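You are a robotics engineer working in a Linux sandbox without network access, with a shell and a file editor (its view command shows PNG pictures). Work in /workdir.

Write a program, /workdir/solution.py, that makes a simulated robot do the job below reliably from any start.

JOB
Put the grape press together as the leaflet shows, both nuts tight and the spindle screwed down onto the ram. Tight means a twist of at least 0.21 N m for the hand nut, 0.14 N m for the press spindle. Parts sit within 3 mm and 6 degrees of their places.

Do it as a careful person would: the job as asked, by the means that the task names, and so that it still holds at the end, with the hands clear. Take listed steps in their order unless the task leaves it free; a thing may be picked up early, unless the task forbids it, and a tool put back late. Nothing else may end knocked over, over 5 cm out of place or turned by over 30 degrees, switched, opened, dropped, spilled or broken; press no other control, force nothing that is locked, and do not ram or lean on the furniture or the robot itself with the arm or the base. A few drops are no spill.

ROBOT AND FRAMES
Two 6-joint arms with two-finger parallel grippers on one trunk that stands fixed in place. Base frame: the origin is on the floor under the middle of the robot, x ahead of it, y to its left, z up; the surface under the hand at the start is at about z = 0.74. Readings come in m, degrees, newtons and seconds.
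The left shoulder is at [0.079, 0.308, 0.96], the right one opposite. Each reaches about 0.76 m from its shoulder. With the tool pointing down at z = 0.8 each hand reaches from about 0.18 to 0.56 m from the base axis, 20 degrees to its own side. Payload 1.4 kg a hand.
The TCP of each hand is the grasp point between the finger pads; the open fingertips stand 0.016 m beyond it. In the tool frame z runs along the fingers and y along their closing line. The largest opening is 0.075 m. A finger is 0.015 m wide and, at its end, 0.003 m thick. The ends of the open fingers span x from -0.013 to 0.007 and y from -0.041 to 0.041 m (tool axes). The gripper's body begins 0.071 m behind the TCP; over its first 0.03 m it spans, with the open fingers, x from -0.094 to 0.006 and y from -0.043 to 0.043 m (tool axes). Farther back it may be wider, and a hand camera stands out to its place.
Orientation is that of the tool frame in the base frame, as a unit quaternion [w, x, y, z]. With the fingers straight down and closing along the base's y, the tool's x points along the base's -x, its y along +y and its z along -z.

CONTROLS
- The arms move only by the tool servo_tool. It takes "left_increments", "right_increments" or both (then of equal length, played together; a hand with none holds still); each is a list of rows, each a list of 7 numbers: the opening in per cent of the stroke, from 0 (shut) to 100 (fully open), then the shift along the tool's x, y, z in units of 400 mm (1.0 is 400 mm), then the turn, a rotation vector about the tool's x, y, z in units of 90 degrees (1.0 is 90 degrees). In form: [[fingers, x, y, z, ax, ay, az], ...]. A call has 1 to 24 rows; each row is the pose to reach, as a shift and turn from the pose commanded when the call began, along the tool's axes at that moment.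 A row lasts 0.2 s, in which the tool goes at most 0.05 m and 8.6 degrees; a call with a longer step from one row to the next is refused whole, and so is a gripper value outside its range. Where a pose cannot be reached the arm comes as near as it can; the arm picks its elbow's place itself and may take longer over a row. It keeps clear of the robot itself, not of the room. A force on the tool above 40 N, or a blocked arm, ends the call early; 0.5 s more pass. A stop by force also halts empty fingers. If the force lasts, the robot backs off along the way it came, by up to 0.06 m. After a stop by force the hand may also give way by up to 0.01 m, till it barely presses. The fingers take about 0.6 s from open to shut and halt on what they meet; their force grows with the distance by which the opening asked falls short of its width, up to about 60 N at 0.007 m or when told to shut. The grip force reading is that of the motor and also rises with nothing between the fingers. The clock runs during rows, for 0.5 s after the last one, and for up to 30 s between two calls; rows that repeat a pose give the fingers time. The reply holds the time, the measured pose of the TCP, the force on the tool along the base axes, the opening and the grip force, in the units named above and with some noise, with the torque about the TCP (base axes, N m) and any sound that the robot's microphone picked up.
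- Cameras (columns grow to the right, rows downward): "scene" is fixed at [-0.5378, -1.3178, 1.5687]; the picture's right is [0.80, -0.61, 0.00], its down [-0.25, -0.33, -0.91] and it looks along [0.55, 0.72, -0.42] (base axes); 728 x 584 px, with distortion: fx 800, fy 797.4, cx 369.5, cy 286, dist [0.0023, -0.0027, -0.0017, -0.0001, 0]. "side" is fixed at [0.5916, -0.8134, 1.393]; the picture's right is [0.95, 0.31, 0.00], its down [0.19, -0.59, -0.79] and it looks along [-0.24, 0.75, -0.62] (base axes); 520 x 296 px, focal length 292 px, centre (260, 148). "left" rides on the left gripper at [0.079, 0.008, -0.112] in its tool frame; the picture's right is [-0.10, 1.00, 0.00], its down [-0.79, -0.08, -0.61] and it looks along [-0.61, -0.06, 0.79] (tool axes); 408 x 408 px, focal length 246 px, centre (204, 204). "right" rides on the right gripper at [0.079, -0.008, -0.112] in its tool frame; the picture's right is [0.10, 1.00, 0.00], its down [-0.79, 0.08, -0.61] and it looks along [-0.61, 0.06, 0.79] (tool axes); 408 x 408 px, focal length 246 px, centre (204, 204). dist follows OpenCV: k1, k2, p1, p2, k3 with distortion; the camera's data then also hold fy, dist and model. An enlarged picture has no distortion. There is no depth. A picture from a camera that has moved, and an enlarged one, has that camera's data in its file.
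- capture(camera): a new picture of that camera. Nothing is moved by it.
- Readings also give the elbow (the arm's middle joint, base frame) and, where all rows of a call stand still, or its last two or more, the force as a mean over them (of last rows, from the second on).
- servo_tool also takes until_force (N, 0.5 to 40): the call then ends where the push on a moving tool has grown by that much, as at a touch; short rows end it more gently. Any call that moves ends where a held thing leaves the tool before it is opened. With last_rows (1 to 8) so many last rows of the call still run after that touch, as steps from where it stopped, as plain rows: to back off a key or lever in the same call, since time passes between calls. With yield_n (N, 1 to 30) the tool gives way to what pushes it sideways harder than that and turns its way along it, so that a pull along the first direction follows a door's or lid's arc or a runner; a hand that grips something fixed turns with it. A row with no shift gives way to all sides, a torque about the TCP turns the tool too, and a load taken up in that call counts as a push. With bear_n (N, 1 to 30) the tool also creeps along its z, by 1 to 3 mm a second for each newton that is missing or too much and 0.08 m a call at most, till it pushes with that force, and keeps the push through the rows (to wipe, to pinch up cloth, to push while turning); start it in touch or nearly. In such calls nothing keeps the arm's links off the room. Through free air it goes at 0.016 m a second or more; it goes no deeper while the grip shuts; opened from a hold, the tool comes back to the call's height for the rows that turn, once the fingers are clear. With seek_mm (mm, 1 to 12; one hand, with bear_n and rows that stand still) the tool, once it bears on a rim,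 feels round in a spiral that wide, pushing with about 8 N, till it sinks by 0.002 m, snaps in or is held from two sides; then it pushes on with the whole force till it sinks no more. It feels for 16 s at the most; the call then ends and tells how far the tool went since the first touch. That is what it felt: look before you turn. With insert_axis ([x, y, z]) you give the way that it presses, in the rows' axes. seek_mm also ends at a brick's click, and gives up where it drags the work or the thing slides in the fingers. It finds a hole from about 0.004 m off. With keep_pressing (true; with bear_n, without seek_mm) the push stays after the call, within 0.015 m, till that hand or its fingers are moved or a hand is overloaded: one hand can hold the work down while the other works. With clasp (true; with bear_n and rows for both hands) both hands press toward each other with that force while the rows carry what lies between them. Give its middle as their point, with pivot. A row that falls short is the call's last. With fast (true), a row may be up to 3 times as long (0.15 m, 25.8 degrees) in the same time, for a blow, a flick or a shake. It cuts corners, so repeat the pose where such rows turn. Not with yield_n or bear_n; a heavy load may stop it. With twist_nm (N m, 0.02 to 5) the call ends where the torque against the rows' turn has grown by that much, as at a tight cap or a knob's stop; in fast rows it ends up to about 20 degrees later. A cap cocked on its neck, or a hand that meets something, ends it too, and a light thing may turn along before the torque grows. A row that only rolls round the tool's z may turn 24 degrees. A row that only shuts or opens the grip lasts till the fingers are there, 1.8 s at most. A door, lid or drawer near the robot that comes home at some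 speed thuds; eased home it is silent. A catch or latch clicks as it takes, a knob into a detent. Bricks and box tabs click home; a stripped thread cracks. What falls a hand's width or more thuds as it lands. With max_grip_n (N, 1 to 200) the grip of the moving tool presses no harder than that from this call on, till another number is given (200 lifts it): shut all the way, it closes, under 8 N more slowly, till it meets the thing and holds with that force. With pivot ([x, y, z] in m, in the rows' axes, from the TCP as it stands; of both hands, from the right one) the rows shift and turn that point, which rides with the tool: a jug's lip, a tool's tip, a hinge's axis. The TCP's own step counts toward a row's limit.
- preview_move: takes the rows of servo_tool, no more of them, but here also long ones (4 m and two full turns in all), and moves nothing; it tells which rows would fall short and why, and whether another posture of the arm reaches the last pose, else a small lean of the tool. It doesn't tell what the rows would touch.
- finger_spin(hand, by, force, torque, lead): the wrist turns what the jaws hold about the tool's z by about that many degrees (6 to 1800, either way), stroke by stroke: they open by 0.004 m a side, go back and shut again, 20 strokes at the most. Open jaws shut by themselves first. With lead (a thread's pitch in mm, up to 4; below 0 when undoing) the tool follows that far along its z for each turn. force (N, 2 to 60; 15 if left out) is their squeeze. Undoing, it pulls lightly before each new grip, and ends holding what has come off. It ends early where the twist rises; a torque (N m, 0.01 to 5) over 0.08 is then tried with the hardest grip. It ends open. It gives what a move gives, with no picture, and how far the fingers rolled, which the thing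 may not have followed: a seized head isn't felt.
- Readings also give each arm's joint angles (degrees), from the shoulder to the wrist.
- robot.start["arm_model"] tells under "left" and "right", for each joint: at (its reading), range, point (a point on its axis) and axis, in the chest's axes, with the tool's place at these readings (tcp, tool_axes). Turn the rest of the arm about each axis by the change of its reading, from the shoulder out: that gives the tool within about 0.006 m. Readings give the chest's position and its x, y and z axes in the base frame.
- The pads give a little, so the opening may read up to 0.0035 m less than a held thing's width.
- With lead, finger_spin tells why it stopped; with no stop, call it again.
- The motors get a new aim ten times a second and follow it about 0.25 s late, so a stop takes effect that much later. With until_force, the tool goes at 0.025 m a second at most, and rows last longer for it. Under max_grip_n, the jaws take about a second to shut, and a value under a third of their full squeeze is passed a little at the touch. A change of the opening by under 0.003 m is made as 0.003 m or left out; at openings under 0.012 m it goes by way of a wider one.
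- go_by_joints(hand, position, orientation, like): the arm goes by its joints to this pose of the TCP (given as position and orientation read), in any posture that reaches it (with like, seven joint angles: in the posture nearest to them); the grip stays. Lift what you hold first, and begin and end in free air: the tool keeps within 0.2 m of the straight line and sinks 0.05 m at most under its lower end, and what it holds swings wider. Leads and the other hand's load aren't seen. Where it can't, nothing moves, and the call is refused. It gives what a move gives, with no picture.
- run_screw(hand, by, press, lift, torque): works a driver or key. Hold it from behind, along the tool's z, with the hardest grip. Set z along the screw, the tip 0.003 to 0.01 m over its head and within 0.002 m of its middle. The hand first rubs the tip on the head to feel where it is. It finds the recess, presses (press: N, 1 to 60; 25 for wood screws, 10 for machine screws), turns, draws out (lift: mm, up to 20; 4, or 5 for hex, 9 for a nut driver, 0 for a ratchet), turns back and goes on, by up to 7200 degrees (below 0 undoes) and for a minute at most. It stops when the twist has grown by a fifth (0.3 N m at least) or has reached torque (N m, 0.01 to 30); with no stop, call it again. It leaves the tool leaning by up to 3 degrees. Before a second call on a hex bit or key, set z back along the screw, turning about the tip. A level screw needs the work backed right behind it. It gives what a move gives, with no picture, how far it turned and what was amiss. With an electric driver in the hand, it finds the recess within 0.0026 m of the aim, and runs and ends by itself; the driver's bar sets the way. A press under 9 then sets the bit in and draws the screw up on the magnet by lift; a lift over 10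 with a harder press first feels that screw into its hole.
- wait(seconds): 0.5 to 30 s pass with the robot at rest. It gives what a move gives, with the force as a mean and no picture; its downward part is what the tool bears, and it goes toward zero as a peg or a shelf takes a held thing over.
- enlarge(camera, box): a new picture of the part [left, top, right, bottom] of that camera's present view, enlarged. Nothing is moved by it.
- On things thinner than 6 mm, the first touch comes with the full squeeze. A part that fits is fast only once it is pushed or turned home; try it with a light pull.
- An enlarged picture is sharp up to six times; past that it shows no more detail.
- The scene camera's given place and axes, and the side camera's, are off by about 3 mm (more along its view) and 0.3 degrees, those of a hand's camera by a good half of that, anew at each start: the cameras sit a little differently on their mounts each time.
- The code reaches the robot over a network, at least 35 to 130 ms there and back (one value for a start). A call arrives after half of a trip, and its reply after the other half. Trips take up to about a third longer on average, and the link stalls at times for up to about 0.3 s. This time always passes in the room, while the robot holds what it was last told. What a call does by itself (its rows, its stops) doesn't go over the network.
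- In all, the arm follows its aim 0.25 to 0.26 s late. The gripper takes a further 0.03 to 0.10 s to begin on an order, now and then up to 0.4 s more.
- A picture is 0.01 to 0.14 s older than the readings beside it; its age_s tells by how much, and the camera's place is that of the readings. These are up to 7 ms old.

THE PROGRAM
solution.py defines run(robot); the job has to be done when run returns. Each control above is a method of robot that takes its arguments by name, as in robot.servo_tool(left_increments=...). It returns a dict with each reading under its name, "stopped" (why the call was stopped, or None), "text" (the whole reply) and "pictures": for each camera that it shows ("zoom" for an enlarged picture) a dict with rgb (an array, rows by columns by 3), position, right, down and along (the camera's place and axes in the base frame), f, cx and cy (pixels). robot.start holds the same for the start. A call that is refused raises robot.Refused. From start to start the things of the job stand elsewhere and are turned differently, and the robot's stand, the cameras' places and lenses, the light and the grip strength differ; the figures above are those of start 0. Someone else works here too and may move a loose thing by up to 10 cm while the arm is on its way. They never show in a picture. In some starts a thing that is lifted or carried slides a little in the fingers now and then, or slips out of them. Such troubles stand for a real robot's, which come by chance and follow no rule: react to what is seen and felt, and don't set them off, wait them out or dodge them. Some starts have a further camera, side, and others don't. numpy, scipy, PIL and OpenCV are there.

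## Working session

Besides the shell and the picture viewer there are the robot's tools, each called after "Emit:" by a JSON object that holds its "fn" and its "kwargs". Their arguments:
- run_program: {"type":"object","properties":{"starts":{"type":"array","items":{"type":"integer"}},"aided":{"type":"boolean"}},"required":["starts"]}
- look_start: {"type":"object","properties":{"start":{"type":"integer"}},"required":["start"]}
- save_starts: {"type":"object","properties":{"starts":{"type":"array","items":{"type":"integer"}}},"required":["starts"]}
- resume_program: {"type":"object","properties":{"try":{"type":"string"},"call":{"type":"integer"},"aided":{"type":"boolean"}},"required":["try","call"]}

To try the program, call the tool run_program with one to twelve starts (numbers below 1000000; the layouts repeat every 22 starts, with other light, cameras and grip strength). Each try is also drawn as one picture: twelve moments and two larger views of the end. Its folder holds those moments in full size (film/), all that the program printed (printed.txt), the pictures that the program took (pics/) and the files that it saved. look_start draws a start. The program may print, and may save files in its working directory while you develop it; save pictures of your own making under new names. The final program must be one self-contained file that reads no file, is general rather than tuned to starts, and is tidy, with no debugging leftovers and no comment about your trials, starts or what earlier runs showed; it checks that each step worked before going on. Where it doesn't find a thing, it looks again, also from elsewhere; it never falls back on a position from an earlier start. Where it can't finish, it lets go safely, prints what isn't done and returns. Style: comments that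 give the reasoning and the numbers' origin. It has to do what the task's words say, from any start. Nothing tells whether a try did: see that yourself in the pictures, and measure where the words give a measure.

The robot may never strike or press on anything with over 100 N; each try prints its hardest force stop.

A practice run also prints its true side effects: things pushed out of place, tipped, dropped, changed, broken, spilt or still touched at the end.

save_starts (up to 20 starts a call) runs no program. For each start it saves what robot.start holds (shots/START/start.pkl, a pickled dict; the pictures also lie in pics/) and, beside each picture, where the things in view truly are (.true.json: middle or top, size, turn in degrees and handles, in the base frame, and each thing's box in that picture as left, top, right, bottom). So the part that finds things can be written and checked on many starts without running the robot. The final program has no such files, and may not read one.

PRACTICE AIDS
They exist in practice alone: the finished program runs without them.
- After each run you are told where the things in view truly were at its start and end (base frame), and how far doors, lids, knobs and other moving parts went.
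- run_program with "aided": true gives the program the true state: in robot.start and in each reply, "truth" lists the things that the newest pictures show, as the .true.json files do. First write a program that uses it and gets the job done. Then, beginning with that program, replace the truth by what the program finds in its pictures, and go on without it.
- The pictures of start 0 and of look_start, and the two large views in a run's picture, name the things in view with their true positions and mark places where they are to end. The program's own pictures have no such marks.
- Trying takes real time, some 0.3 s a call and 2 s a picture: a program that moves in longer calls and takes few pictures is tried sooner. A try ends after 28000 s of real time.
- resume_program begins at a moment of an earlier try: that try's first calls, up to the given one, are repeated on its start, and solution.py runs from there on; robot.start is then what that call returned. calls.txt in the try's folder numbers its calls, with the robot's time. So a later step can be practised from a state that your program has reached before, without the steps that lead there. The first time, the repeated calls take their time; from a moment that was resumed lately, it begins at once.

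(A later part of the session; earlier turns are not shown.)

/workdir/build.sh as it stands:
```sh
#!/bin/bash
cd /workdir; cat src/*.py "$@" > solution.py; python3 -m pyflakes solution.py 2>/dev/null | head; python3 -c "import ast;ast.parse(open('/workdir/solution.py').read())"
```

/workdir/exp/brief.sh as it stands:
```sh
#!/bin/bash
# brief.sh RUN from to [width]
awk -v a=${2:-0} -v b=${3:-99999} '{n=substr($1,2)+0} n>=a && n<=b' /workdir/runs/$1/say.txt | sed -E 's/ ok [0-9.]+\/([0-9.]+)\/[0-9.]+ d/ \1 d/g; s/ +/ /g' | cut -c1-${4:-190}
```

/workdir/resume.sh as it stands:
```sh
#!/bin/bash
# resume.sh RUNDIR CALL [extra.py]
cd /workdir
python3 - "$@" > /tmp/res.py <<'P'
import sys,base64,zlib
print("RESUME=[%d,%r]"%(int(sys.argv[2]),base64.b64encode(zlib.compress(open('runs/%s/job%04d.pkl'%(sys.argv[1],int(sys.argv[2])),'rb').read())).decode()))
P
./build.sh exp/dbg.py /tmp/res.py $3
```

```bash
cd /workdir && export OMP_NUM_THREADS=1 OPENBLAS_NUM_THREADS=1; (timeout 500 python3 exp/t_plan.py 0 2 4 6 8 10 12 14 16 18 > /tmp/p1 2>&1 & timeout 500 python3 exp/t_plan.py 1 3 5 7 9 11 13 15 17 19 > /tmp/p2 2>&1; wait); sort -n /tmp/p1 /tmp/p2 | cut -c1-250; ./resume.sh 020_start0 473
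```

```text
0 5s DIS:l0/3.0 HAL:l30/5.8>l30 HAL:l20/3.9 STA:r20/2.6 STA:r40/2.8 RAM:r30/0.7 TUB:l30/0.8 TUB:l40/2.8 CRO:l30/0.9 NUT:r50/2.5 NUT:r20/0.6 SPI:r70/3.1 
1 5s DIS:l0/2.8 HAL:l20/4.3 HAL:l20/2.0 STA:r40/2.7 STA:l10/1.5 RAM:l0/0.1 TUB:l30/0.8 TUB:l30/0.8 CRO:r0/3.1>l20 NUT:r40/3.8>l0 NUT:l40/1.6 SPI:r50/2.6 
2 6s DIS:l0/2.8 HAL:l30/5.1>l20 HAL:l40/4.3 STA:FAIL STA:r60/3.3 RAM:l30/0.6 TUB:l50/3.0 TUB:l30/0.8 CRO:l30/0.7 NUT:r50/7.1>l50 NUT:l40/0.8 SPI:r70/3.0 
3 14s DIS:l0/3.5 HAL:l30/6.1>l30 HAL:l40/8.5>l20 STA:l30/2.9 STA:r20/12.4>l40 RAM:l40/0.8 TUB:l30/0.8 TUB:l40/2.8 CRO:l30/1.3 NUT:l30/0.8 NUT:l30/0.8 SPI:r120/9.7>l50 
4 6s DIS:l0/2.8 HAL:l20/5.4>l20 HAL:l30/2.6 STA:l0/1.3 STA:l20/2.6 RAM:r10/0.2 TUB:l30/0.8 TUB:l30/0.8 CRO:r10/0.3 NUT:r30/1.3 NUT:r0/0.0 SPI:r-20/4.6 
5 17s DIS:l0/3.8 HAL:l56/9.9 HAL:l40/8.5>l30 STA:l60/2.9 STA:r20/12.6>l40 RAM:l40/0.9 TUB:l40/1.0 TUB:l50/4.3 CRO:FAIL NUT:l50/1.9 NUT:r50/1.3 SPI:r-20/5.3>l40 
6 12s DIS:l0/3.1 HAL:l30/6.5>l20 HAL:l30/2.5 STA:l60/3.6 STA:r20/12.0>l20 RAM:l10/0.2 TUB:l30/0.8 TUB:l30/0.8 CRO:l20/0.7 NUT:l40/0.9 NUT:l20/0.6 SPI:r70/3.2 
7 6s DIS:l0/2.8 HAL:l30/2.9 HAL:l20/1.7 STA:r30/9.0r>r0 STA:r40/2.3 RAM:r20/0.4 TUB:l30/0.8 TUB:l30/0.8 CRO:r20/0.6 NUT:r0/0.1 NUT:r30/1.0 SPI:r90/4.6 
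8 6s DIS:l0/3.0 HAL:l20/2.2 HAL:l10/2.3 STA:l40/3.4 STA:r10/9.7r>l40 RAM:l10/0.2 TUB:l30/0.8 TUB:l30/0.8 CRO:l20/0.7 NUT:l0/0.3 NUT:r40/0.9 SPI:l-20/2.0 
9 24s DIS:l0/2.8 HAL:l30/2.5 HAL:l30/5.4>l20 STA:r30/11.8r>l40 STA:l10/1.6 RAM:l30/0.6 TUB:l30/0.8 TUB:l40/2.8 CRO:l10/0.2 NUT:l50/1.0 NUT:l30/0.8 SPI:l95/9.9 
10 22s DIS:l0/2.8 HAL:l20/1.8 HAL:l30/2.6 STA:r30/2.8 STA:r30/3.7 RAM:r20/0.6 TUB:l30/2.3 TUB:l30/0.8 CRO:l25/4.5 NUT:r40/0.9 NUT:r-10/2.3 SPI:r110/7.3>l30 
11 7s DIS:l0/2.8 HAL:l20/5.4>l20 HAL:l20/1.8 STA:r10/1.8 STA:r20/10.3r>r40 RAM:r30/0.6 TUB:l30/0.8 TUB:l30/1.2 CRO:l20/1.2 NUT:l40/1.0 NUT:r20/0.6 SPI:r40/1.0 
12 17s DIS:l0/2.8 HAL:l30/2.4 HAL:l20/2.2 STA:l40/2.2 STA:l30/2.2 RAM:r40/0.8 TUB:l30/0.8 TUB:l30/0.8 CRO:l16/8.2 NUT:l-30/3.1 NUT:l30/0.7 SPI:r40/3.8 
13 5s DIS:l0/2.8 HAL:l20/2.6 HAL:l20/5.5>r30 STA:l10/2.4 STA:r40/2.3 RAM:r20/0.5 TUB:l40/2.6 TUB:l30/0.8 CRO:r20/0.7 NUT:l30/1.1 NUT:r10/0.2 SPI:r-30/5.0 
14 13s DIS:l0/2.9 HAL:l40/8.5>r30 HAL:l40/3.6 STA:r0/1.3 STA:r10/1.7 RAM:r10/0.2 TUB:l30/0.8 TUB:l50/4.4 CRO:r10/0.2 NUT:r40/1.2 NUT:r40/1.6 SPI:l-30/6.9 
15 3s DIS:l0/2.8 HAL:l10/1.8 HAL:l30/2.6 STA:l0/1.2 STA:l20/2.1 RAM:l0/0.0 TUB:l30/1.9 TUB:l30/2.7 CRO:l0/0.0 NUT:l30/0.9 NUT:l0/0.4 SPI:l50/2.5 
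16 19s DIS:l0/2.8 HAL:l30/2.5 HAL:l20/1.8 STA:r20/2.0 STA:r0/9.8r>r40 RAM:l40/0.8 TUB:l30/0.8 TUB:l50/4.7 CRO:l20/5.6 NUT:r30/1.0 NUT:r50/3.0 SPI:r40/1.0 
17 6s DIS:l0/2.8 HAL:l20/4.8>l20 HAL:l20/1.8 STA:l40/2.5 STA:l0/1.4 RAM:l20/0.5 TUB:l30/0.8 TUB:l20/0.8 CRO:r40/2.5 NUT:r0/2.5>l0 NUT:r50/1.6 SPI:r40/1.1 
18 4s DIS:l0/2.8 HAL:l10/2.3 HAL:l30/2.5 STA:r40/2.6 STA:r-10/2.1 RAM:r20/0.5 TUB:l30/0.9 TUB:l30/0.8 CRO:r30/1.6 NUT:l50/1.5 NUT:r10/0.2 SPI:r30/0.9 
19 22s DIS:l0/3.0 HAL:l20/5.5>l30 HAL:l40/8.5>r30 STA:r20/2.6 STA:r40/2.5 RAM:r30/0.6 TUB:l30/0.8 TUB:l0/4.3>r30 CRO:r30/1.1 NUT:r40/1.7 NUT:r20/0.6 SPI:r47/10.4 
```

Emit:
{"fn": "resume_program", "kwargs": {"try": "020_start0", "call": 473, "aided": true}}

```text
start 0: the program ran to its end; ended at 1168 s after 270 calls; force stops 0; side effects: bp nut1 is still touched; picture: runs/021_start0/film.png
truly, at the start (base frame, m): press pan middle [0.465, 0.045, 0.825], turned -95.0 degrees; strainer dish middle [0.306, 0.262, 0.748], turned 113.0 degrees; basket half middle [0.606, 0.268, 0.782], turned 91.0 degrees; basket half middle [0.525, 0.382, 0.782], turned -82.0 degrees; brass staple middle [0.595, -0.315, 0.759], turned 69.0 degrees; spacer tube middle [0.31, 0.405, 0.812], turned -91.0 degrees; brass staple middle [0.5, -0.406, 0.759], turned -59.0 degrees; spacer tube middle [0.38, 0.404, 0.812], turned -91.0 degrees; press ram middle [0.425, -0.258, 0.79], turned -30.0 degrees; crossbar middle [0.26, -0.173, 0.751], turned 88.0 degrees; hand nut middle [0.432, -0.363, 0.749], turned -130.0 degrees; hand nut middle [0.32, -0.278, 0.749], turned -118.0 degrees; press spindle middle [0.426, -0.438, 0.757], turned 75.0 degrees; spacer holder middle [0.345, 0.405, 0.765], turned -91.0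 degrees; press parts holder middle [0.545, -0.22, 0.76], turned -90.0 degrees
truly, at the end (base frame, m): press pan middle [0.462, 0.046, 0.825], turned -93.0 degrees; strainer dish middle [0.479, 0.047, 0.761], turned -74.0 degrees; basket half middle [0.48, 0.077, 0.795], turned 87.0 degrees; basket half middle [0.475, 0.013, 0.795], turned -93.0 degrees; brass staple middle [0.401, 0.05, 0.828], turned 83.0 degrees; spacer tube middle [0.481, 0.145, 0.809], turned -124.0 degrees; brass staple middle [0.553, 0.04, 0.828], turned -95.0 degrees; spacer tube middle [0.471, -0.054, 0.809], turned -123.0 degrees; press ram middle [0.479, 0.044, 0.806], turned -5.0 degrees; crossbar middle [0.476, 0.047, 0.877], turned 87.0 degrees; hand nut middle [0.432, -0.363, 0.749], turned -130.0 degrees; hand nut middle [0.481, 0.145, 0.897], turned -94.0 degrees; press spindle middle [0.426, -0.438, 0.757], turned 75.0 degrees; press leaflet middle [0.732, -0.046, 0.873], turned -101.0 degrees; spacer holder middle [0.345, 0.405, 0.765], turned -91.0 degrees; press parts holder middle [0.545, -0.22, 0.76], turned -90.0 degrees
T638 the left arm was stopped: stopped in row 5 (left hand): the torque grew by the amount asked; the commanded pose is now the measured one
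T690 the left arm was stopped: stopped in row 4 (left hand): the torque grew by the amount asked; the commanded pose is now the measured one
T718 the left arm was stopped: stopped in row 3 (left hand): the torque grew by the amount asked; the commanded pose is now the measured one
T740 the left arm was stopped: stopped in row 5 (left hand): the torque grew by the amount asked; the commanded pose is now the measured one
T743 giving up
  ~~~~^^^^^^^^
  File "solution.py", line 2341, in achieve
    raise Trouble("giving up")
<run_path>.Trouble: giving up

calls 743 real 412 cpu 26 sim 1168
```

```bash
cd /workdir && bash exp/brief.sh 021_start0 488 743 200 | grep -v -E "travel|SURVEY|settle|TROUBLE" | head -75
```

```text
[490] study tube 0.99 d0.3, z:tube 0.97 d0.1 miss(-2.2 2.8 180.5|-0.1 -0.1 0.0) err[ 0.2 -0.5 -1. ] t0
[493] study pan 0.90 d1.2, tube 0.97 d0.1, z:pan 0.95 d0.3, z:tube 0.98 d0.1 miss(-2.7 3.0 166.1|0.4 0.0 0.0) err[ 0.4 0.6 -0.4] t0
[497] creep [0. 0. 8.] 3 lag -0.8 (-0.6 -0.3 -0.8|-0.1 0.4 -0.4)
[499] study pan 0.97 d0.1, tube 0.97 d0.1, z:pan 0.96 d0.2, z:tube 0.98 d0.0 miss(-1.5 1.3 159.9|0.1 0.3 0.0) err[ 0.2 -0.4 -0.6] t0
[508] creep [ 0. 0. 10.8] 3 lag -0.7 (-0.3 -0.1 -0.7|-0.0 0.1 -0.0)
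[514] creep [0. 0. 6.] 2 lag 1.6 (0.6 -1.2 1.6|-0.3 -0.2 -0.1)
[514] lower True (0.6 -1.2 0.6|-0.3 -0.2 -0.1)
[519] study pan 0.91 d3.3, tube 0.56 d0.8, z:pan 0.99 d0.1, z:tube 0.92 d0.2 miss(-0.1 -1.6 0.2|-0.6 0.2 0.0) err[ 0.3 0.2 -0.3] t0
[520] GOAL crossbar
[520] PICK left crossbar at [ 265.3 -170.2 751.2] cost 0.3 t=784
[524] study cros 1.00 d4.7, z:cros 1.00 d0.2 tilt0
[528] study cros 0.99 d0.1, z:cros 0.99 d0.1 tilt0
[535] study cros 0.98 d1.1, z:cros 0.97 d0.3 tilt3
[535] held (-5.6 -0.1 3.1|-89.8 0.3 -155.7) open 29.9 tilt 28
[535] PUT left crossbar pan [479.1 53.9 865.6] t=799
[539] study pan 0.85 d2.5, cros 0.99 d0.2, z:pan 0.88 d0.2, z:cros 0.98 d0.1 miss(2.6 2.2 69.8|0.5 -0.9 0.2) err[-0.4 0.1 -0.2] t1
[544] study pan 0.89 d0.9, cros 0.97 d0.0, z:pan 0.96 d0.1, z:cros 0.97 d0.2 miss(0.3 1.0 53.4|0.3 -0.1 -0.1) err[-0.1 0. 0.4] t0
[547] creep [0. 0. 8.] 3 lag -2.2 (-0.8 0.1 -2.2|0.2 0.2 -0.1)
[549] study pan 0.89 d0.9, cros 0.96 d0.1, z:pan 0.96 d0.1, z:cros 0.96 d0.1 miss(0.9 0.9 46.4|0.2 -0.3 -0.1) err[0.3 0.2 0.4] t0
[558] creep [ 0. 0. 10.8] 3 lag -2.9 (-0.8 1.0 -2.9|0.0 0.2 -0.1)
[561] creep [0. 0. 6.] 2 lag 1.7 (0.2 -0.1 1.7|-0.0 0.1 -0.1)
[561] lower True (0.2 -0.1 0.7|-0.0 0.1 -0.1)
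[566] study pan 0.89 d0.5, cros 1.00 d0.6, z:pan 0.91 d0.2, z:cros 1.00 d0.4 miss(0.5 0.0 0.5|0.1 -0.0 -0.2) err[ 0.7 0.1 -0.5] t0
[567] GOAL nut
[567] PICK left nut at [ 328.8 -274.4 749.3] cost 0.5 t=834
[571] study nut 0.96 d1.4, z:nut 0.89 d0.3 tilt0
[576] study nut 0.95 d0.3, z:nut 0.90 d0.1 tilt0
[585] study nut 0.93 d1.7, z:nut 0.96 d0.3 tilt1
[585] held (1.0 0.2 0.5|0.1 0.0 -0.1) open 30.7 tilt 51
[585] PUT left nut pan [484.3 154.6 895.2] t=853
[589] study pan 1.00 d3.1, nut 0.95 d0.1, z:pan 0.99 d0.2, z:nut 0.97 d0.2 miss(-0.1 -3.5 54.1|-1.0 -0.8 0.0) err[ 0.8 2.1 -1. ] t1
[592] study pan 0.95 d0.5, nut 0.90 d0.1, z:pan 0.96 d0.2, z:nut 0.88 d0.0 miss(-2.6 0.8 24.2|0.1 0.4 0.0) err[0.1 2. 0.1] t0
[596] creep [0. 0. 8.] 3 lag 0.1 (0.3 -0.1 0.1|-0.1 -0.1 -0.1)
[598] study pan 0.90 d0.4, nut 0.93 d0.1, z:pan 0.91 d0.1, z:nut 0.91 d0.1 miss(-0.7 1.0 17.9|-0.1 -0.0 0.0) err[ 0.6 1.9 -0.2] t0
[610] creep [ 0. 0. 19.] 6 lag 1.4 (1.7 -0.3 1.4|-0.2 -0.2 -0.1)
[610] lower True (1.7 -0.3 0.4|-0.2 -0.2 -0.1)
[615] study pan 0.88 d1.7, nut 0.95 d1.1, z:pan 0.97 d0.1, z:nut 0.89 d0.1 miss(1.3 -1.3 -0.0|0.0 -0.1 0.0) err[ 0.5 2.2 -0.1] t0
[616] SCREW left nut lean 20 [ 60. -105.] t=882
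[620] study nut 0.95 d1.3, z:nut 0.88 d0.1 tilt0
[624] study nut 0.93 d0.2, z:nut 0.84 d0.1 tilt0
[628] stroke 0 False -105.0 [-0. 0. 0.1] 30.7 (0.4 0.0 -1.6|0.3 0.0 0.3)
[633] stroke 1 False -105.0 [0.1 0.1 0. ] 31.5 (-0.6 -2.5 0.2|-0.4 -0.1 0.2)
[638] STOP stopped in row 5 (left hand): the torque grew by the amount asked; the commanded pose is now the measured one
[641] SCREW left nut lean 20 [ 60. -105.] t=936
[644] study nut 0.97 d0.7, z:nut 0.88 d0.6 tilt0
[647] study nut 0.96 d0.2, z:nut 0.88 d0.2 tilt0
[651] stroke 0 False -105.0 [-0. -0.2 0. ] 31.2 (-0.7 0.3 1.8|0.5 0.1 0.3)
[656] stroke 1 False -105.0 [-0. -0.2 0.1] 30.599999999999998 (-1.4 -2.3 0.0|0.2 0.3 -0.4)
[661] stroke 2 False -105.0 [0. 0.1 0.1] 31.3 (-1.8 -2.0 0.2|0.1 0.0 0.3)
[666] study pan 0.99 d1.0, nut 0.98 d0.1, z:pan 0.98 d0.0, z:nut 0.88 d0.1 miss(0.1 -0.4 5.2|-0.0 0.1 -0.0) err[0.1 0.5 0.1] t0
[668] stroke 3 False -105.0 [0. 0.1 0. ] 30.599999999999998 (-1.2 -1.7 0.9|0.1 -0.3 0.4)
[673] stroke 4 False -105.0 [0. 0. 0.] 31.3 (-0.6 -0.3 0.0|0.5 -0.2 0.2)
[678] stroke 5 False -105.0 [-0.1 -0.2 0. ] 30.599999999999998 (-0.7 -0.5 1.0|0.3 0.3 0.1)
[683] study pan 1.00 d0.1, nut 0.94 d0.2, z:pan 1.00 d0.0, z:nut 0.85 d0.1 miss(0.2 0.2 3.5|-0.0 -0.1 0.0) err[ 0.1 0.7 -0.6] t0
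[685] stroke 6 False -105.0 [0.1 0.2 0. ] 31.3 (-0.8 0.3 1.3|0.4 -0.1 0.2)
[690] STOP stopped in row 4 (left hand): the torque grew by the amount asked; the commanded pose is now the measured one
[693] SCREW left nut lean 20 [ 60. -105.] t=1065
[696] study nut 0.98 d0.5, z:nut 0.86 d0.3 tilt0
[700] study nut 0.97 d0.1, z:nut 0.85 d0.1 tilt0
[708] stroke 0 False -105.0 [ 0. -0.1 0. ] 31.099999999999998 (-0.6 0.1 -1.0|0.2 0.4 0.1)
[713] stroke 1 False -105.0 [-0. -0.1 0. ] 31.5 (-1.1 -1.7 -1.5|0.2 0.2 0.3)
[718] STOP stopped in row 3 (left hand): the torque grew by the amount asked; the commanded pose is now the measured one
[721] SCREW left nut lean 20 [ 60. -105.] t=1119
[724] study nut 0.96 d0.1, z:nut 0.84 d0.1 tilt0
[727] study nut 0.96 d0.2, z:nut 0.89 d0.1 tilt0
[730] stroke 0 False -105.0 [0.1 0.1 0.1] 31.099999999999998 (-0.9 -0.4 -3.3|0.3 0.4 0.1)
[735] stroke 1 False -105.0 [0.1 0.1 0.1] 31.5 (-1.9 -2.8 -1.2|-0.4 0.2 0.8)
[740] STOP stopped in row 5 (left hand): the torque grew by the amount asked; the commanded pose is now the measured one
[743] Traceback (most recent call last):
```

```bash
cd /workdir && wc -l src/*.py && cat build.sh && cat src/b_arm.py
```

```text
   121 src/a_math.py
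   266 src/b_arm.py
   351 src/c_shapes.py
   294 src/d_vision.py
   106 src/e_kinds.py
   120 src/f_belief.py
   417 src/g_world.py
   220 src/h_plan.py
   286 src/i_work.py
   174 src/j_job.py
  2355 total
#!/bin/bash
cd /workdir; cat src/*.py "$@" > solution.py; python3 -m pyflakes solution.py 2>/dev/null | head; python3 -c "import ast;ast.parse(open('/workdir/solution.py').read())"


# ---------------------------------------------------------------------------
# The arms. Link lengths and joint ranges are those of robot.start["arm_model"], put in one
# form for both sides: yaw, three pitches, wrist yaw and roll.
# ---------------------------------------------------------------------------
SHOULDER = np.array([0.06, 0.3, 0.0])       # the left yaw axis, from the chest
SHOULDER_OFFSET, UPPER_ARM, WRIST_LINK = 0.02, 0.264, 0.074
FOREARM = np.array([-0.06, 0.0, 0.245])
WRIST_TO_TCP = np.array([0.044, 0.0, 0.1663])
# The yaw is kept to the front, and the elbow (straight at 14 degrees) always a little bent.
LOWEST = np.array([-115, -86, 27, -86, -84, -116]) * DEG
HIGHEST = np.array([115, 116, 172, 86, 84, 116]) * DEG
# How far each joint's friction lets it stand from its command, as the readings show.
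PLAY = np.array([0.2, 0.8, 0.5, 0.45, 0.45, 0.47]) * DEG
STIR = 0.04 * DEG                                   # less than this, a joint isn't asked to move
STIFFNESS = np.array([80, 80, 80, 10, 10, 10])      # N m per radian, from how far a push bends the arm
STROKE = 0.075
ROW_SHIFT, ROW_TURN, MOST_ROWS = 0.048, 8.4 * DEG, 24   # just within what servo_tool takes

# A finger's sections as the cameras show them, in mm in the tool frame: z, front x, back x, thickness.
FINGER = np.array([[16, 6, -5, 2.5], [0, 6.5, -14.5, 4.5], [-20, 8, -32.5, 9.5], [-52, 6, -60, 22]])


def spins(axis, angles):
    """A stack of poses, turned about base axis 0, 1 or 2."""
    i, j = (axis + 1) % 3, (axis + 2) % 3
    T = np.tile(np.eye(4), np.shape(angles) + (1, 1))
    T[..., i, i] = T[..., j, j] = np.cos(angles)
    T[..., j, i] = np.sin(angles)
    T[..., i, j] = -T[..., j, i]
    return T


def finger_balls():
    """Balls (x, y, z, radius) that fill the finger on the +y side of a shut gripper."""
    balls = []
    for z in (14.5, 10.5, 6, 0, -7, -15, -24, -35, -47):
        front, back, thick = (np.interp(-z, -FINGER[:, 0], FINGER[:, k]) for k in (1, 2, 3))
        count = math.ceil((front - back - thick) / max(4.0, 0.7 * thick)) + 1
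        balls += [(x, thick / 2, z, thick / 2) for x in np.linspace(front - thick / 2, back + thick / 2, count)]
    return np.array(balls + [(-68, 10, -52, 10), (-84, 10, -52, 10)]) * MM


def body_balls(sign):
    """Balls for the gripper's body, its roll motor, and the camera on its stalk."""
    balls = [(x, y, -76, 17) for x in (-8, -32, -56, -80) for y in (-40, -14, 14, 40)]
    balls += [(-44, 0, z, 35) for z in (-105, -135)]
    balls += [(x, 4 * sign, -123, 7) for x in range(0, 71, 14)] + [(86, 8 * sign, -121, 14)]
    return np.array(balls) * MM


FINGER_BALLS = finger_balls()
FINGERS = 2 * len(FINGER_BALLS)
LINK_BALLS = {1: np.array([(0, 0, z, 45) for z in (120, 180)] + [(0, 0, 264, 55)]) * MM,
              2: np.array([(-55, 0, 20, 52)] + [(-60, 0, z, 34) for z in (75, 115, 155, 195)] + [(-60, 0, 245, 45)]) * MM,
              3: np.array([(0, 0, 74, 40), (-45, 0, 70, 36)]) * MM}


class Chain:
    """The geometry of one arm. Every method takes single values or stacks of them."""

    def __init__(self, side, chest):
        self.sign = 1 if side == "left" else -1
        self.base = np.asarray(chest, float) + SHOULDER * [1, self.sign, 1]
        self.body = body_balls(self.sign)

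    def frames(self, q):
        """The frame of each joint, then that of the tool."""
        q = np.asarray(q)
        offsets = self.base, X * SHOULDER_OFFSET, Z * UPPER_ARM, FOREARM, Z * WRIST_LINK, 0 * Z
        frames, T = [], np.eye(4)
        for k, (axis, offset) in enumerate(zip((2, 1, 1, 1, 0, 2), offsets)):
            T = T @ shift(*offset) @ spins(axis, q[..., k])
            frames.append(T)
        return frames + [T @ shift(*WRIST_TO_TCP)]

    def tool(self, q):
        return self.frames(q)[-1]

    def jacobian(self, q):
        """How the TCP shifts and the tool turns (base axes) with each joint."""
        frames = self.frames(q)
        axes = [T[:3, axis] for T, axis in zip(frames, (2, 1, 1, 1, 0, 2))]
        return np.array([np.r_[np.cross(a, frames[-1][:3, 3] - T[:3, 3]), a] for a, T in zip(axes, frames)]).T

    def joints(self, T):
        """The elbow-up joints for a tool pose. Out of reach, the elbow comes out straight."""
        R = T[..., :3, :3]
        wrist = T[..., :3, 3] - R @ WRIST_TO_TCP - self.base
        yaw = np.arctan2(wrist[..., 1], wrist[..., 0])
        L = spins(2, -yaw)[..., :3, :3] @ R
        pitch = np.arctan2(L[..., 0, 2], L[..., 2, 2]) % math.tau
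        sideways = -np.arcsin(np.clip(L[..., 1, 2], -1, 1))
        roll = np.arctan2(L[..., 1, 0], L[..., 1, 1])
        out = np.hypot(wrist[..., 0], wrist[..., 1]) - SHOULDER_OFFSET - WRIST_LINK * np.sin(pitch)
        up = wrist[..., 2] - WRIST_LINK * np.cos(pitch)
        a, b = UPPER_ARM, norm(FOREARM)
        bend = np.arccos(np.clip((out ** 2 + up ** 2 - a * a - b * b) / (2 * a * b), -1, 1))
        shoulder = np.arctan2(out, up) - np.arctan2(b * np.sin(bend), a + b * np.cos(bend))
        elbow = bend + math.atan2(-FOREARM[0], FOREARM[2])
        return np.stack([yaw, shoulder, elbow, pitch - shoulder - elbow, sideways, roll], axis=-1)

    def balls(self, q, opening):
        """Centres and radii of balls that fill the arm: first the fingers, then the body, then the links."""
        frames = self.frames(q)
        finger = FINGER_BALLS + [0, opening / 2, 0, 0]
        groups = [(frames[-1], np.vstack([finger, finger * [1, -1, 1, 1], self.body]))]
        groups += [(frames[k], balls) for k, balls in LINK_BALLS.items()]
        centres = [balls[:, :3] @ np.swapaxes(T[..., :3, :3], -1, -2) + T[..., None, :3, 3] for T, balls in groups]
        return np.concatenate(centres, axis=-2), np.concatenate([balls[:, 3] for _, balls in groups])


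def slack(q):
    """How far the joint nearest to an end of its range is from it; below zero, the pose is out of reach."""
    return np.minimum(q - LOWEST, HIGHEST - q).min(axis=-1)


def read_pose(reply, side):
    w, *v = unit(reply[side + "_orientation"])
    return shift(*reply[side + "_position"]) @ turn(unit(v) * 2 * math.atan2(norm(v), w))


class Trouble(Exception):
    """A step didn't work out. The job takes stock and tries it again."""


class Arm(Chain):
    """Drives one arm to joint values as they are read, making up for the joints' friction and sag.

    A joint stays put while its command lies within a band round it, and trails at that band's end when
    it moves. The band's middle and half width (play) are learnt as the arm works.
    """

    def __init__(self, robot, side):
        super().__init__(side, robot.start["chest position"])
        self.robot, self.side = robot, side
        self.note(robot.start)
        self.command = self.read.copy()
        self.width = STROKE                  # the opening asked for
        self.band = np.c_[np.zeros(6), PLAY]
        self.band_doubt = np.tile(np.diag([0.3 * DEG, 0.2 * DEG]) ** 2, (6, 1, 1))
        self.weight, self.lever = 0.0, 0 * Z

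    def note(self, reply):
        self.read = read_pose(reply, self.side)
        self.q = self.joints(self.read)
        self.angles = list(reply[self.side + "_joint angles"])
        self.opening = reply[self.side + "_opening"]
        self.torque = np.array(reply[self.side + "_ft_torque"])

    def arrived(self, reply, command, expected=None):
        """Takes in the reply to a move. True if it was stopped by what was `expected`; other stops are Trouble."""
        self.note(reply)
        stopped = reply["stopped"]
        self.command = self.read.copy() if stopped else command     # as the robot has it
        if stopped and not (expected and expected in stopped):
            raise Trouble(f"the {self.side} arm was stopped: {stopped}")
        return bool(stopped)

    def send(self, poses, widths=None, **options):
        """Commands the poses, a row each. True if they were ended by the twist that was asked for."""
        plan = list(zip(poses, widths or [self.width] * len(poses)))
        for first in range(0, len(plan), MOST_ROWS):
            part = plan[first:first + MOST_ROWS]
            steps = [(inv(self.command) @ T, width) for T, width in part]
            rows = [[100 * width / STROKE, *(D[:3, 3] / 0.4), *(turn_of(D) / (90 * DEG))] for D, width in steps]
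            reply = self.robot.servo_tool(**{self.side + "_increments": np.array(rows).tolist()}, **options)
            command, self.width = part[-1]
            if self.arrived(reply, command, "twist" if "twist_nm" in options else None):
                return True
        return False

    def rows_through(self, commands, pace=1.0):
        """Poses through the joint commands, as few as rows of `pace` times the full length allow."""
        poses, q = [self.command], self.joints(self.command)
        for goal in commands:
            for count in itertools.count(1):
                more = list(self.tool(np.linspace(q, goal, count + 1)[1:]))
                steps = np.array([gap(A, B) for A, B in zip(poses[-1:] + more, more)])
                if max(lengths(steps[:, :3]).max() / ROW_SHIFT, lengths(steps[:, 3:]).max() / ROW_TURN) <= pace:
                    break
            poses, q = poses + more, goal
        return poses[1:]

    def carry(self, mass, point=(0, 0, 0)):
        """Tells the arm what it bears from now on, and where in the tool frame."""
        self.weight, self.lever = 9.81 * mass, np.array(point)
        self.band_doubt[1:4, 0, 0] += (0.2 * DEG) ** 2

    def sag(self, q):
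        """How far the command has to lie from each joint for it to be in the middle of its band."""
        lift = np.r_[Z, np.cross(self.tool(q)[:3, :3] @ self.lever, Z)] * self.weight
        return self.band[:, 0] + lift @ self.jacobian(q) / STIFFNESS

    def lead(self, path):
        """Commands for a joint path, each at the end of the band toward which its joint moves."""
        play = self.band[:, 1]
        ahead = np.clip(self.joints(self.command) - self.q - self.sag(self.q), -play, play)
        commands, last = [], self.q
        for q in path:
            moving = np.abs(q - last) > STIR
            ahead = np.where(moving, play * np.sign(q - last), ahead)
            if not commands:
                commands.append(last + self.sag(last) + ahead)      # takes up the play, so all joints start together
            last = np.where(moving, q, last)
            commands.append(last + self.sag(last) + ahead)
        return commands

    def follow(self, path, pace=1.0, **options):
        """Moves along a joint path."""
        far = min(1.0, norm(path[-1] - self.q) / (60 * DEG))
        self.band_doubt += far * np.diag([0.2 * DEG, 0.08 * DEG]) ** 2
        poses = self.rows_through(self.lead(path), pace)
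        return self.send(poses + poses[-1:], **options)

    def jump(self, command):
        """A short step by joints: it is truer than rows are, and doesn't build on the last command."""
        T = self.tool(command)
        half = turn_of(T) / 2
        quaternion = [math.cos(norm(half)), *(unit(half) * math.sin(norm(half))).tolist()]
        try:
            reply = self.robot.go_by_joints(hand=self.side, position=T[:3, 3].tolist(), orientation=quaternion,
                                            like=self.angles)
        except self.robot.Refused:
            self.send(self.rows_through([command]))
        else:
            self.arrived(reply, T)

    def step(self, q):
        """One jump toward joint values. How far each joint gets tells where its band ends."""
        before, command = self.q, self.lead([q])[-1]
        self.jump(command)
        way = np.sign(q - before) * (np.abs(q - before) > STIR)
        # A joint that didn't stir has its band's end a little farther still.
        stuck = (self.q - before) * way < 0.75 * STIR
        surprise = command - self.q - self.sag(self.q) - way * (self.band[:, 1] - 2 * STIR * stuck)
        for k in np.flatnonzero(way):
            h, P = np.array([1, way[k]]), self.band_doubt[k] + np.diag([0.05 * DEG, 0.01 * DEG]) ** 2
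            gain = P @ h / (h @ P @ h + (0.13 * DEG) ** 2)
            self.band[k] += gain * surprise[k]
            self.band_doubt[k] = P - np.outer(gain, h @ P)
        self.band[:, 1] = np.clip(self.band[:, 1], 0.3 * PLAY, 3 * PLAY)

    def settle(self, q, within, tip=(0, 0, 0)):
        """Corrects in free air until `tip` (tool frame) is read that near its place, sideways.

        Height counts half as much, and a turn by a lever of 0.04 m.
        """
        goal, learnt, sizes = self.tool(q) @ shift(*tip), self.band.copy(), []
        for _ in range(6):
            error = gap(self.read @ shift(*tip), goal)
            sizes.append(max(norm(error[:2]), abs(error[2]) / 2, 0.04 * norm(error[3:])))
            if sizes[-1] < within:
                break
            if len(sizes) > 2 and sizes[-1] > max(4 * MM, 0.7 * sizes[-3]):
                self.band = learnt
                raise Trouble(f"something holds the {self.side} arm up")
            self.step(q)

    def relax(self):
        """Puts the command in the middle of the friction band, so that the arm pushes on nothing."""
        self.jump(self.q + self.sag(self.q))

    def fingers(self, width, **options):
        self.send([self.command], [min(width, STROKE)], **options)
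```

```bash
cd /workdir && cat src/i_work.py
```

```text
# ---------------------------------------------------------------------------
# What a hand can do
# ---------------------------------------------------------------------------
FULL_GRIP = 200         # as max_grip_n, no limit
LIGHT_GRIP = 10         # N; the pads then slip on a knob before the twist can do harm
CREEP = 3.6 * MM        # a step in tight spots
# How the tool has to stand for a spot to be in the middle of the picture's free part: the spot's distance
# from the shoulder, the tool's distance, its height and its lean. The tallest thing's top is at 1.0 m.
VANTAGE = np.array([[0.15, 0.18, 1.0, -8], [0.2, 0.2, 1.0, -3], [0.37, 0.29, 1.02, 10], [0.555, 0.38, 1.05, 22],
                    [0.67, 0.47, 1.05, 25]])
PARKED = 62, 0.2, 1.03, 10


class Worker:
    def __init__(self, world, planner, hand):
        self.world, self.planner, self.hand, self.arm = world, planner, hand, hand.arm
        self.parked = False

    @property
    def held(self):
        return next((thing for thing in self.world.known() if thing.parent is self.hand), None)

    # --- moving

    def joints(self, poses):
        """What the joints read when the tool truly is at these poses."""
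        q = self.arm.joints(np.array(poses)) - self.hand.offset
        if slack(q).min() < -2 * DEG:
            raise Trouble(f"the {self.arm.side} arm doesn't reach")
        self.parked = False
        return q

    def slide(self, T, step=10 * MM):
        """Takes the tool straight to a pose, by `step` a row. It strays by a few mm."""
        way = gap(self.hand.pose, T)
        count = math.ceil(max(norm(way[:3]), 0.15 * norm(way[3:]), 1e-6) / step)
        self.arm.follow(self.joints([nudged(self.hand.pose, way * (k + 1) / count) for k in range(count)]))

    def creep(self, T, way):
        """Takes the tool from `way` off a pose to that pose, in steps that each correct the last.

        Returns how far it is left behind. The arm is soft, so if something is in the way the tool just
        lags, pushing with about a newton for every 3 mm; what is then learnt of its friction is void.
        """
        learnt, lag = (self.arm.band.copy(), self.arm.band_doubt.copy()), 0
        for share in np.linspace(1, 0, math.ceil(norm(way) / CREEP) + 1)[1:]:
            self.arm.step(self.joints(shift(*way * share) @ T))
            lag = gap(T, self.hand.pose)[:3] @ unit(way)
            if lag > share * norm(way) + 1.6 * CREEP:
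                break
        self.arm.band, self.arm.band_doubt = learnt
        return lag

    def settle(self, T, within, tip=(0, 0, 0)):
        self.arm.settle(self.joints(T), within, tip)

    def travel(self, q):
        held, self.parked = self.held, False
        for via in Surroundings(self.world, self.hand).path(q, max(self.arm.opening, self.arm.width), held):
            self.arm.follow([via - self.hand.offset], 0.7 if held else 1.0)

    def roomy(self, T):
        """The nearest pose over T, straight up or up toward the shoulder, that has room to come and go."""
        inward = unit((self.arm.base - T[:3, 3]) * (X + Y))
        around, best = Surroundings(self.world, self.hand), []
        for way in (Z, Z + 0.5 * inward, Z + 1.5 * inward):
            rises = np.arange(0, 0.12, 0.008) / norm(way)
            poses = np.array([shift(*way * rise) @ T for rise in rises])
            q = self.arm.joints(poses)
            room = around.clearance(q, max(self.arm.opening, self.arm.width), self.held)
            reached = slack(q - self.hand.offset) > min(2 * DEG, slack(q[0] - self.hand.offset) - DEG)
            passable = np.minimum.accumulate(reached & (room > min(room[0], 5 * MM) - 1.5 * MM))
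            best += zip(np.minimum(room, ROOM)[passable] - 0.05 * rises[passable] * norm(way) ** 2, poses[passable])
        return max(best, key=lambda entry: entry[0])[1]

    def rise(self):
        T = self.roomy(self.hand.pose)
        if norm(gap(self.hand.pose, T)) > 4 * MM:
            self.slide(T)

    def retreat(self):
        """Gets the hand out of wherever a step has failed."""
        self.arm.relax()
        if not self.held and Surroundings(self.world, self.hand).clearance(self.hand.q[None], self.arm.opening)[0] < ROOM / 2:
            self.slide(self.hand.pose @ shift(0, 0, -REACH_IN), 7 * MM)
        self.rise()

    def posture(self, heading, distance, height, lean):
        yaw = self.arm.sign * heading * DEG
        place = self.arm.base[:2] + distance * radial(yaw / DEG)[:2]
        return self.arm.joints(placed(*place, height, yaw) @ turn(Y * (180 - lean) * DEG))

    def park(self):
        if not self.parked:
            self.rise()
            self.travel(self.posture(*PARKED))
            self.parked = True

    # --- looking

    def scout(self, spot):
        """Looks at a spot on the table for the things that are missing."""
        x, y, _ = spot - self.arm.base
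        heading = np.clip(self.arm.sign * math.atan2(y, x) / DEG, -65, 110)
        if not self.held:
            self.arm.width = 10 * MM
        self.rise()
        self.travel(self.posture(heading, *(np.interp(math.hypot(x, y), VANTAGE[:, 0], row) for row in VANTAGE.T[1:])))
        self.world.look(self.hand)
        self.world.search(self.hand)

    def glance(self, thing, place=None, margin=0.012):
        """Measures a thing closely, and with it what it is to be put on. True if the thing was seen."""
        points = apply(thing.pose, thing.shape.skin)
        base = [other for other in self.world.known([thing]) if place and place.owner and other.root is place.owner.root]
        if place and place.guided:
            points = np.vstack([points, points - Z * 0.02])
        return thing in self.world.look(self.hand, base + [thing], np.vstack([points + margin, points - margin]))

    def study(self, thing, place=None):
        """A glance that has to show where the thing is."""
        world = self.world
        seen = self.glance(thing, place)
        if not seen and thing.held:
            # It may have swung about the line between the pads.
            world.belief.loosen(thing, along_own(thing.pose, spread((4, 1, 4), (3, 12, 3)), self.hand.pose))
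            seen = self.glance(thing, place, 0.025)
        if not seen:
            if thing.known and not thing.held:
                world.lose(thing)
            raise Trouble(f"the {thing.kind.name} isn't seen where it should be")
        # Its place may be out of the picture, as long as other things there tell where it is.
        if place and place.owner and not (place.owner.known and world.doubt(thing, place.owner) < 4 * MM):
            raise Trouble(f"the {place.owner.kind.name} isn't seen where it should be")

    # --- taking and putting

    def best_turn(self, thing, place, grip):
        costs = self.planner.rate(self.hand, thing, place, [grip], spare=0.3)[0]
        if costs.min() == np.inf:
            raise Trouble(f"no room for the hand at the {thing.kind.name}")
        return thing.kind.turns[costs.argmin()]

    def reach_for(self, thing, grip, spin):
        """Brings the open fingers round a thing. `spin` is the one of its equal turns to take it by."""
        def target(back):
            return thing.place.pose @ spin @ grip.pose @ shift(0, 0, -back)

        planned, known = target(0), self.world.known()
        self.arm.width = Surroundings(self.world, self.hand).opening(planned, grip.width)
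        self.travel(self.arm.joints(self.roomy(target(REACH_IN))))
        self.study(thing)
        if len(self.world.known()) < len(known) or norm(gap(planned, target(0)) * [1, 1, 1, 0.1, 0.1, 0.1]) > 20 * MM:
            raise Trouble("something has been moved")
        self.slide(target(REACH_IN))
        self.settle(target(REACH_IN), 1.5 * MM)
        self.study(thing)
        self.settle(target(REACH_IN), 2 * MM)
        self.slide(target(0), 5 * MM)
        self.settle(target(0), 1.2 * MM)

    def pick(self, thing, grip):
        place = thing.place
        spin = self.best_turn(thing, place, grip)
        self.reach_for(thing, grip, spin)
        self.arm.fingers(0, max_grip_n=FULL_GRIP)
        if abs(self.arm.opening - grip.square.width + 1.5 * MM) > 5 * MM:
            self.let_go(grip.width)
            raise Trouble(f"the fingers didn't shut on the {thing.kind.name} as they should")
        self.world.grasp(self.hand, thing, grip.square)
        start = self.hand.pose
        for stop in place.way[::-1] if place.owner and not place.guided else place.way[:1]:
            self.slide(shift(*stop) @ start, 8 * MM)
        self.rise()
        self.glance(thing)

    def let_go(self, width):
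        """Opens the fingers and draws them back."""
        self.arm.carry(0)
        self.arm.relax()
        self.arm.fingers(width + GAP)
        self.slide(self.hand.pose @ shift(0, 0, -REACH_IN), 7 * MM)

    def put(self, thing, place):
        spin = self.best_turn(thing, place, thing.grip)

        def target(stop):
            return shift(*stop) @ place.pose @ spin @ thing.grip.pose

        def line_up(stop, within):
            for _ in range(4):
                self.study(thing, place)
                off = gap(self.hand.pose @ inv(thing.grip.pose), shift(*stop) @ place.pose @ spin)
                if max(norm(off[:2]), abs(off[2]) / 2, thing.shape.radius * abs(off[5]), 0.04 * norm(off[3:])) < within:
                    break
                self.settle(target(stop), 0.8 * within, thing.local[:3, 3])
                # Over a short way the readings are as good as another look.
                if norm(off[:3]) < 3 * within:
                    break

        def go_in(aside):
            last = None
            for stop, within in zip(place.way, place.stops[:, 2]):
                stop = stop + aside * place.guided
                if last is None or norm(last - stop) > 15 * MM:
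                    self.slide(target(stop), 8 * MM)
                    self.settle(target(stop), within, thing.local[:3, 3])
                elif self.creep(target(stop), last - stop) > CREEP:
                    return False
                line_up(stop, within)
                last = stop
            return self.lower(target(aside * place.guided), last - aside * place.guided)

        self.travel(self.arm.joints(self.roomy(target(place.way[0]))))
        self.study(thing, place)
        # What the pictures say may be a millimetre off, so later tries aim a little to each side.
        for aside in (0 * X, 0 * X, X, -X, Y, -Y):
            if go_in(aside * 1.2 * MM):
                break
            self.slide(shift(0, 0, 8 * MM) @ self.hand.pose, 4 * MM)
        else:
            self.slide(target(place.way[0]), 8 * MM)
            raise Trouble(f"the {thing.kind.name} doesn't go down into its place")
        width = thing.grip.width
        self.world.release(thing, place)
        self.let_go(width)
        self.study(thing, place)
        self.world.bed(thing, place)
        self.rise()

    def lower(self, T, way):
        """Lowers a part from `way` over its seat until it stands on it. False if it is held up."""
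        height = norm(way)
        if height > 25 * MM:
            if self.creep(shift(*way - Z * 3 * CREEP) @ T, Z * 3 * CREEP) > 1.3 * CREEP:
                return False
            # From here on the rod leads it.
            for height in np.linspace(height - 3 * CREEP, 5 * MM, 2 + int(height / 0.05))[1:]:
                self.slide(shift(*unit(way) * height) @ T, 6 * MM)
                if gap(T, self.hand.pose)[2] > height + 10 * MM:
                    return False
        # Pushed farther than this, the soft wrist would slide the part aside. Whatever it could catch on is over 10 mm high.
        beyond = 1 * MM
        return self.creep(shift(0, 0, -beyond) @ T, unit(way) * (height + beyond)) < beyond + 6 * MM

    # --- screwing

    def screw(self, thing, thread, grip, angles):
        """Turns a knob down its thread in strokes through `angles`, and tightens it."""
        def poses(angles):
            top, left = thing.place.pose, max(0, (inv(thread.pose) @ thing.pose)[2, 3])
            axis = placed(*thread.pose[:2, 3], top[2, 3], yaw_of(top))
            return [axis @ placed(0, 0, -min(left, thread.pitch * abs(angle - angles[0]) / math.tau) * (angles[0] > angles[-1]), angle)
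                    @ grip.pose for angle in angles]

        self.reach_for(thing, grip, turn(Z * angles[0]))
        for stroke in range(60):
            self.arm.fingers(0, max_grip_n=LIGHT_GRIP)
            before = self.hand.pose
            seated = self.arm.follow(self.joints(poses(angles)[1:]), twist_nm=0.15)
            reached = angles[np.argmin([norm(gap(T, self.hand.pose)[3:]) for T in poses(angles)])]
            say('stroke', stroke, seated, reached / DEG, self.arm.torque, self.arm.opening / MM, v6(gap(poses(angles)[list(angles).index(reached)], self.hand.pose)))
            thing.local = thing.local @ placed(0, 0, thread.pitch * (reached - angles[0]) / math.tau, reached - angles[0])
            self.world.belief.loosen(thing, spread(0.1, (0.1, 0.1, 20)))
            if seated:
                self.tighten(thing, thread)
                break
            self.arm.fingers(grip.width + GAP)
            self.arm.follow(self.joints(poses(angles[angles >= reached][::-1])))
            if stroke % 3 == 2:
                self.study(thing, thread)
            self.settle(poses(angles)[0], 2.5 * MM)
        self.let_go(grip.width)
        self.study(thing, thread)
        self.rise()

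    def tighten(self, thing, thread):
        self.arm.relax()
        self.arm.fingers(0, max_grip_n=45)
        for k in range(14):
            self.arm.jump(self.arm.joints(turn(-Z * 0.7 * DEG, self.arm.command[:3, 3]) @ self.arm.command))
            say('tighten', k, np.round(self.arm.torque, 2).tolist(), 'yaw %.2f' % (yaw_of(self.arm.read) / DEG))
            if abs(self.arm.torque[2]) > 0.6:
                break
```

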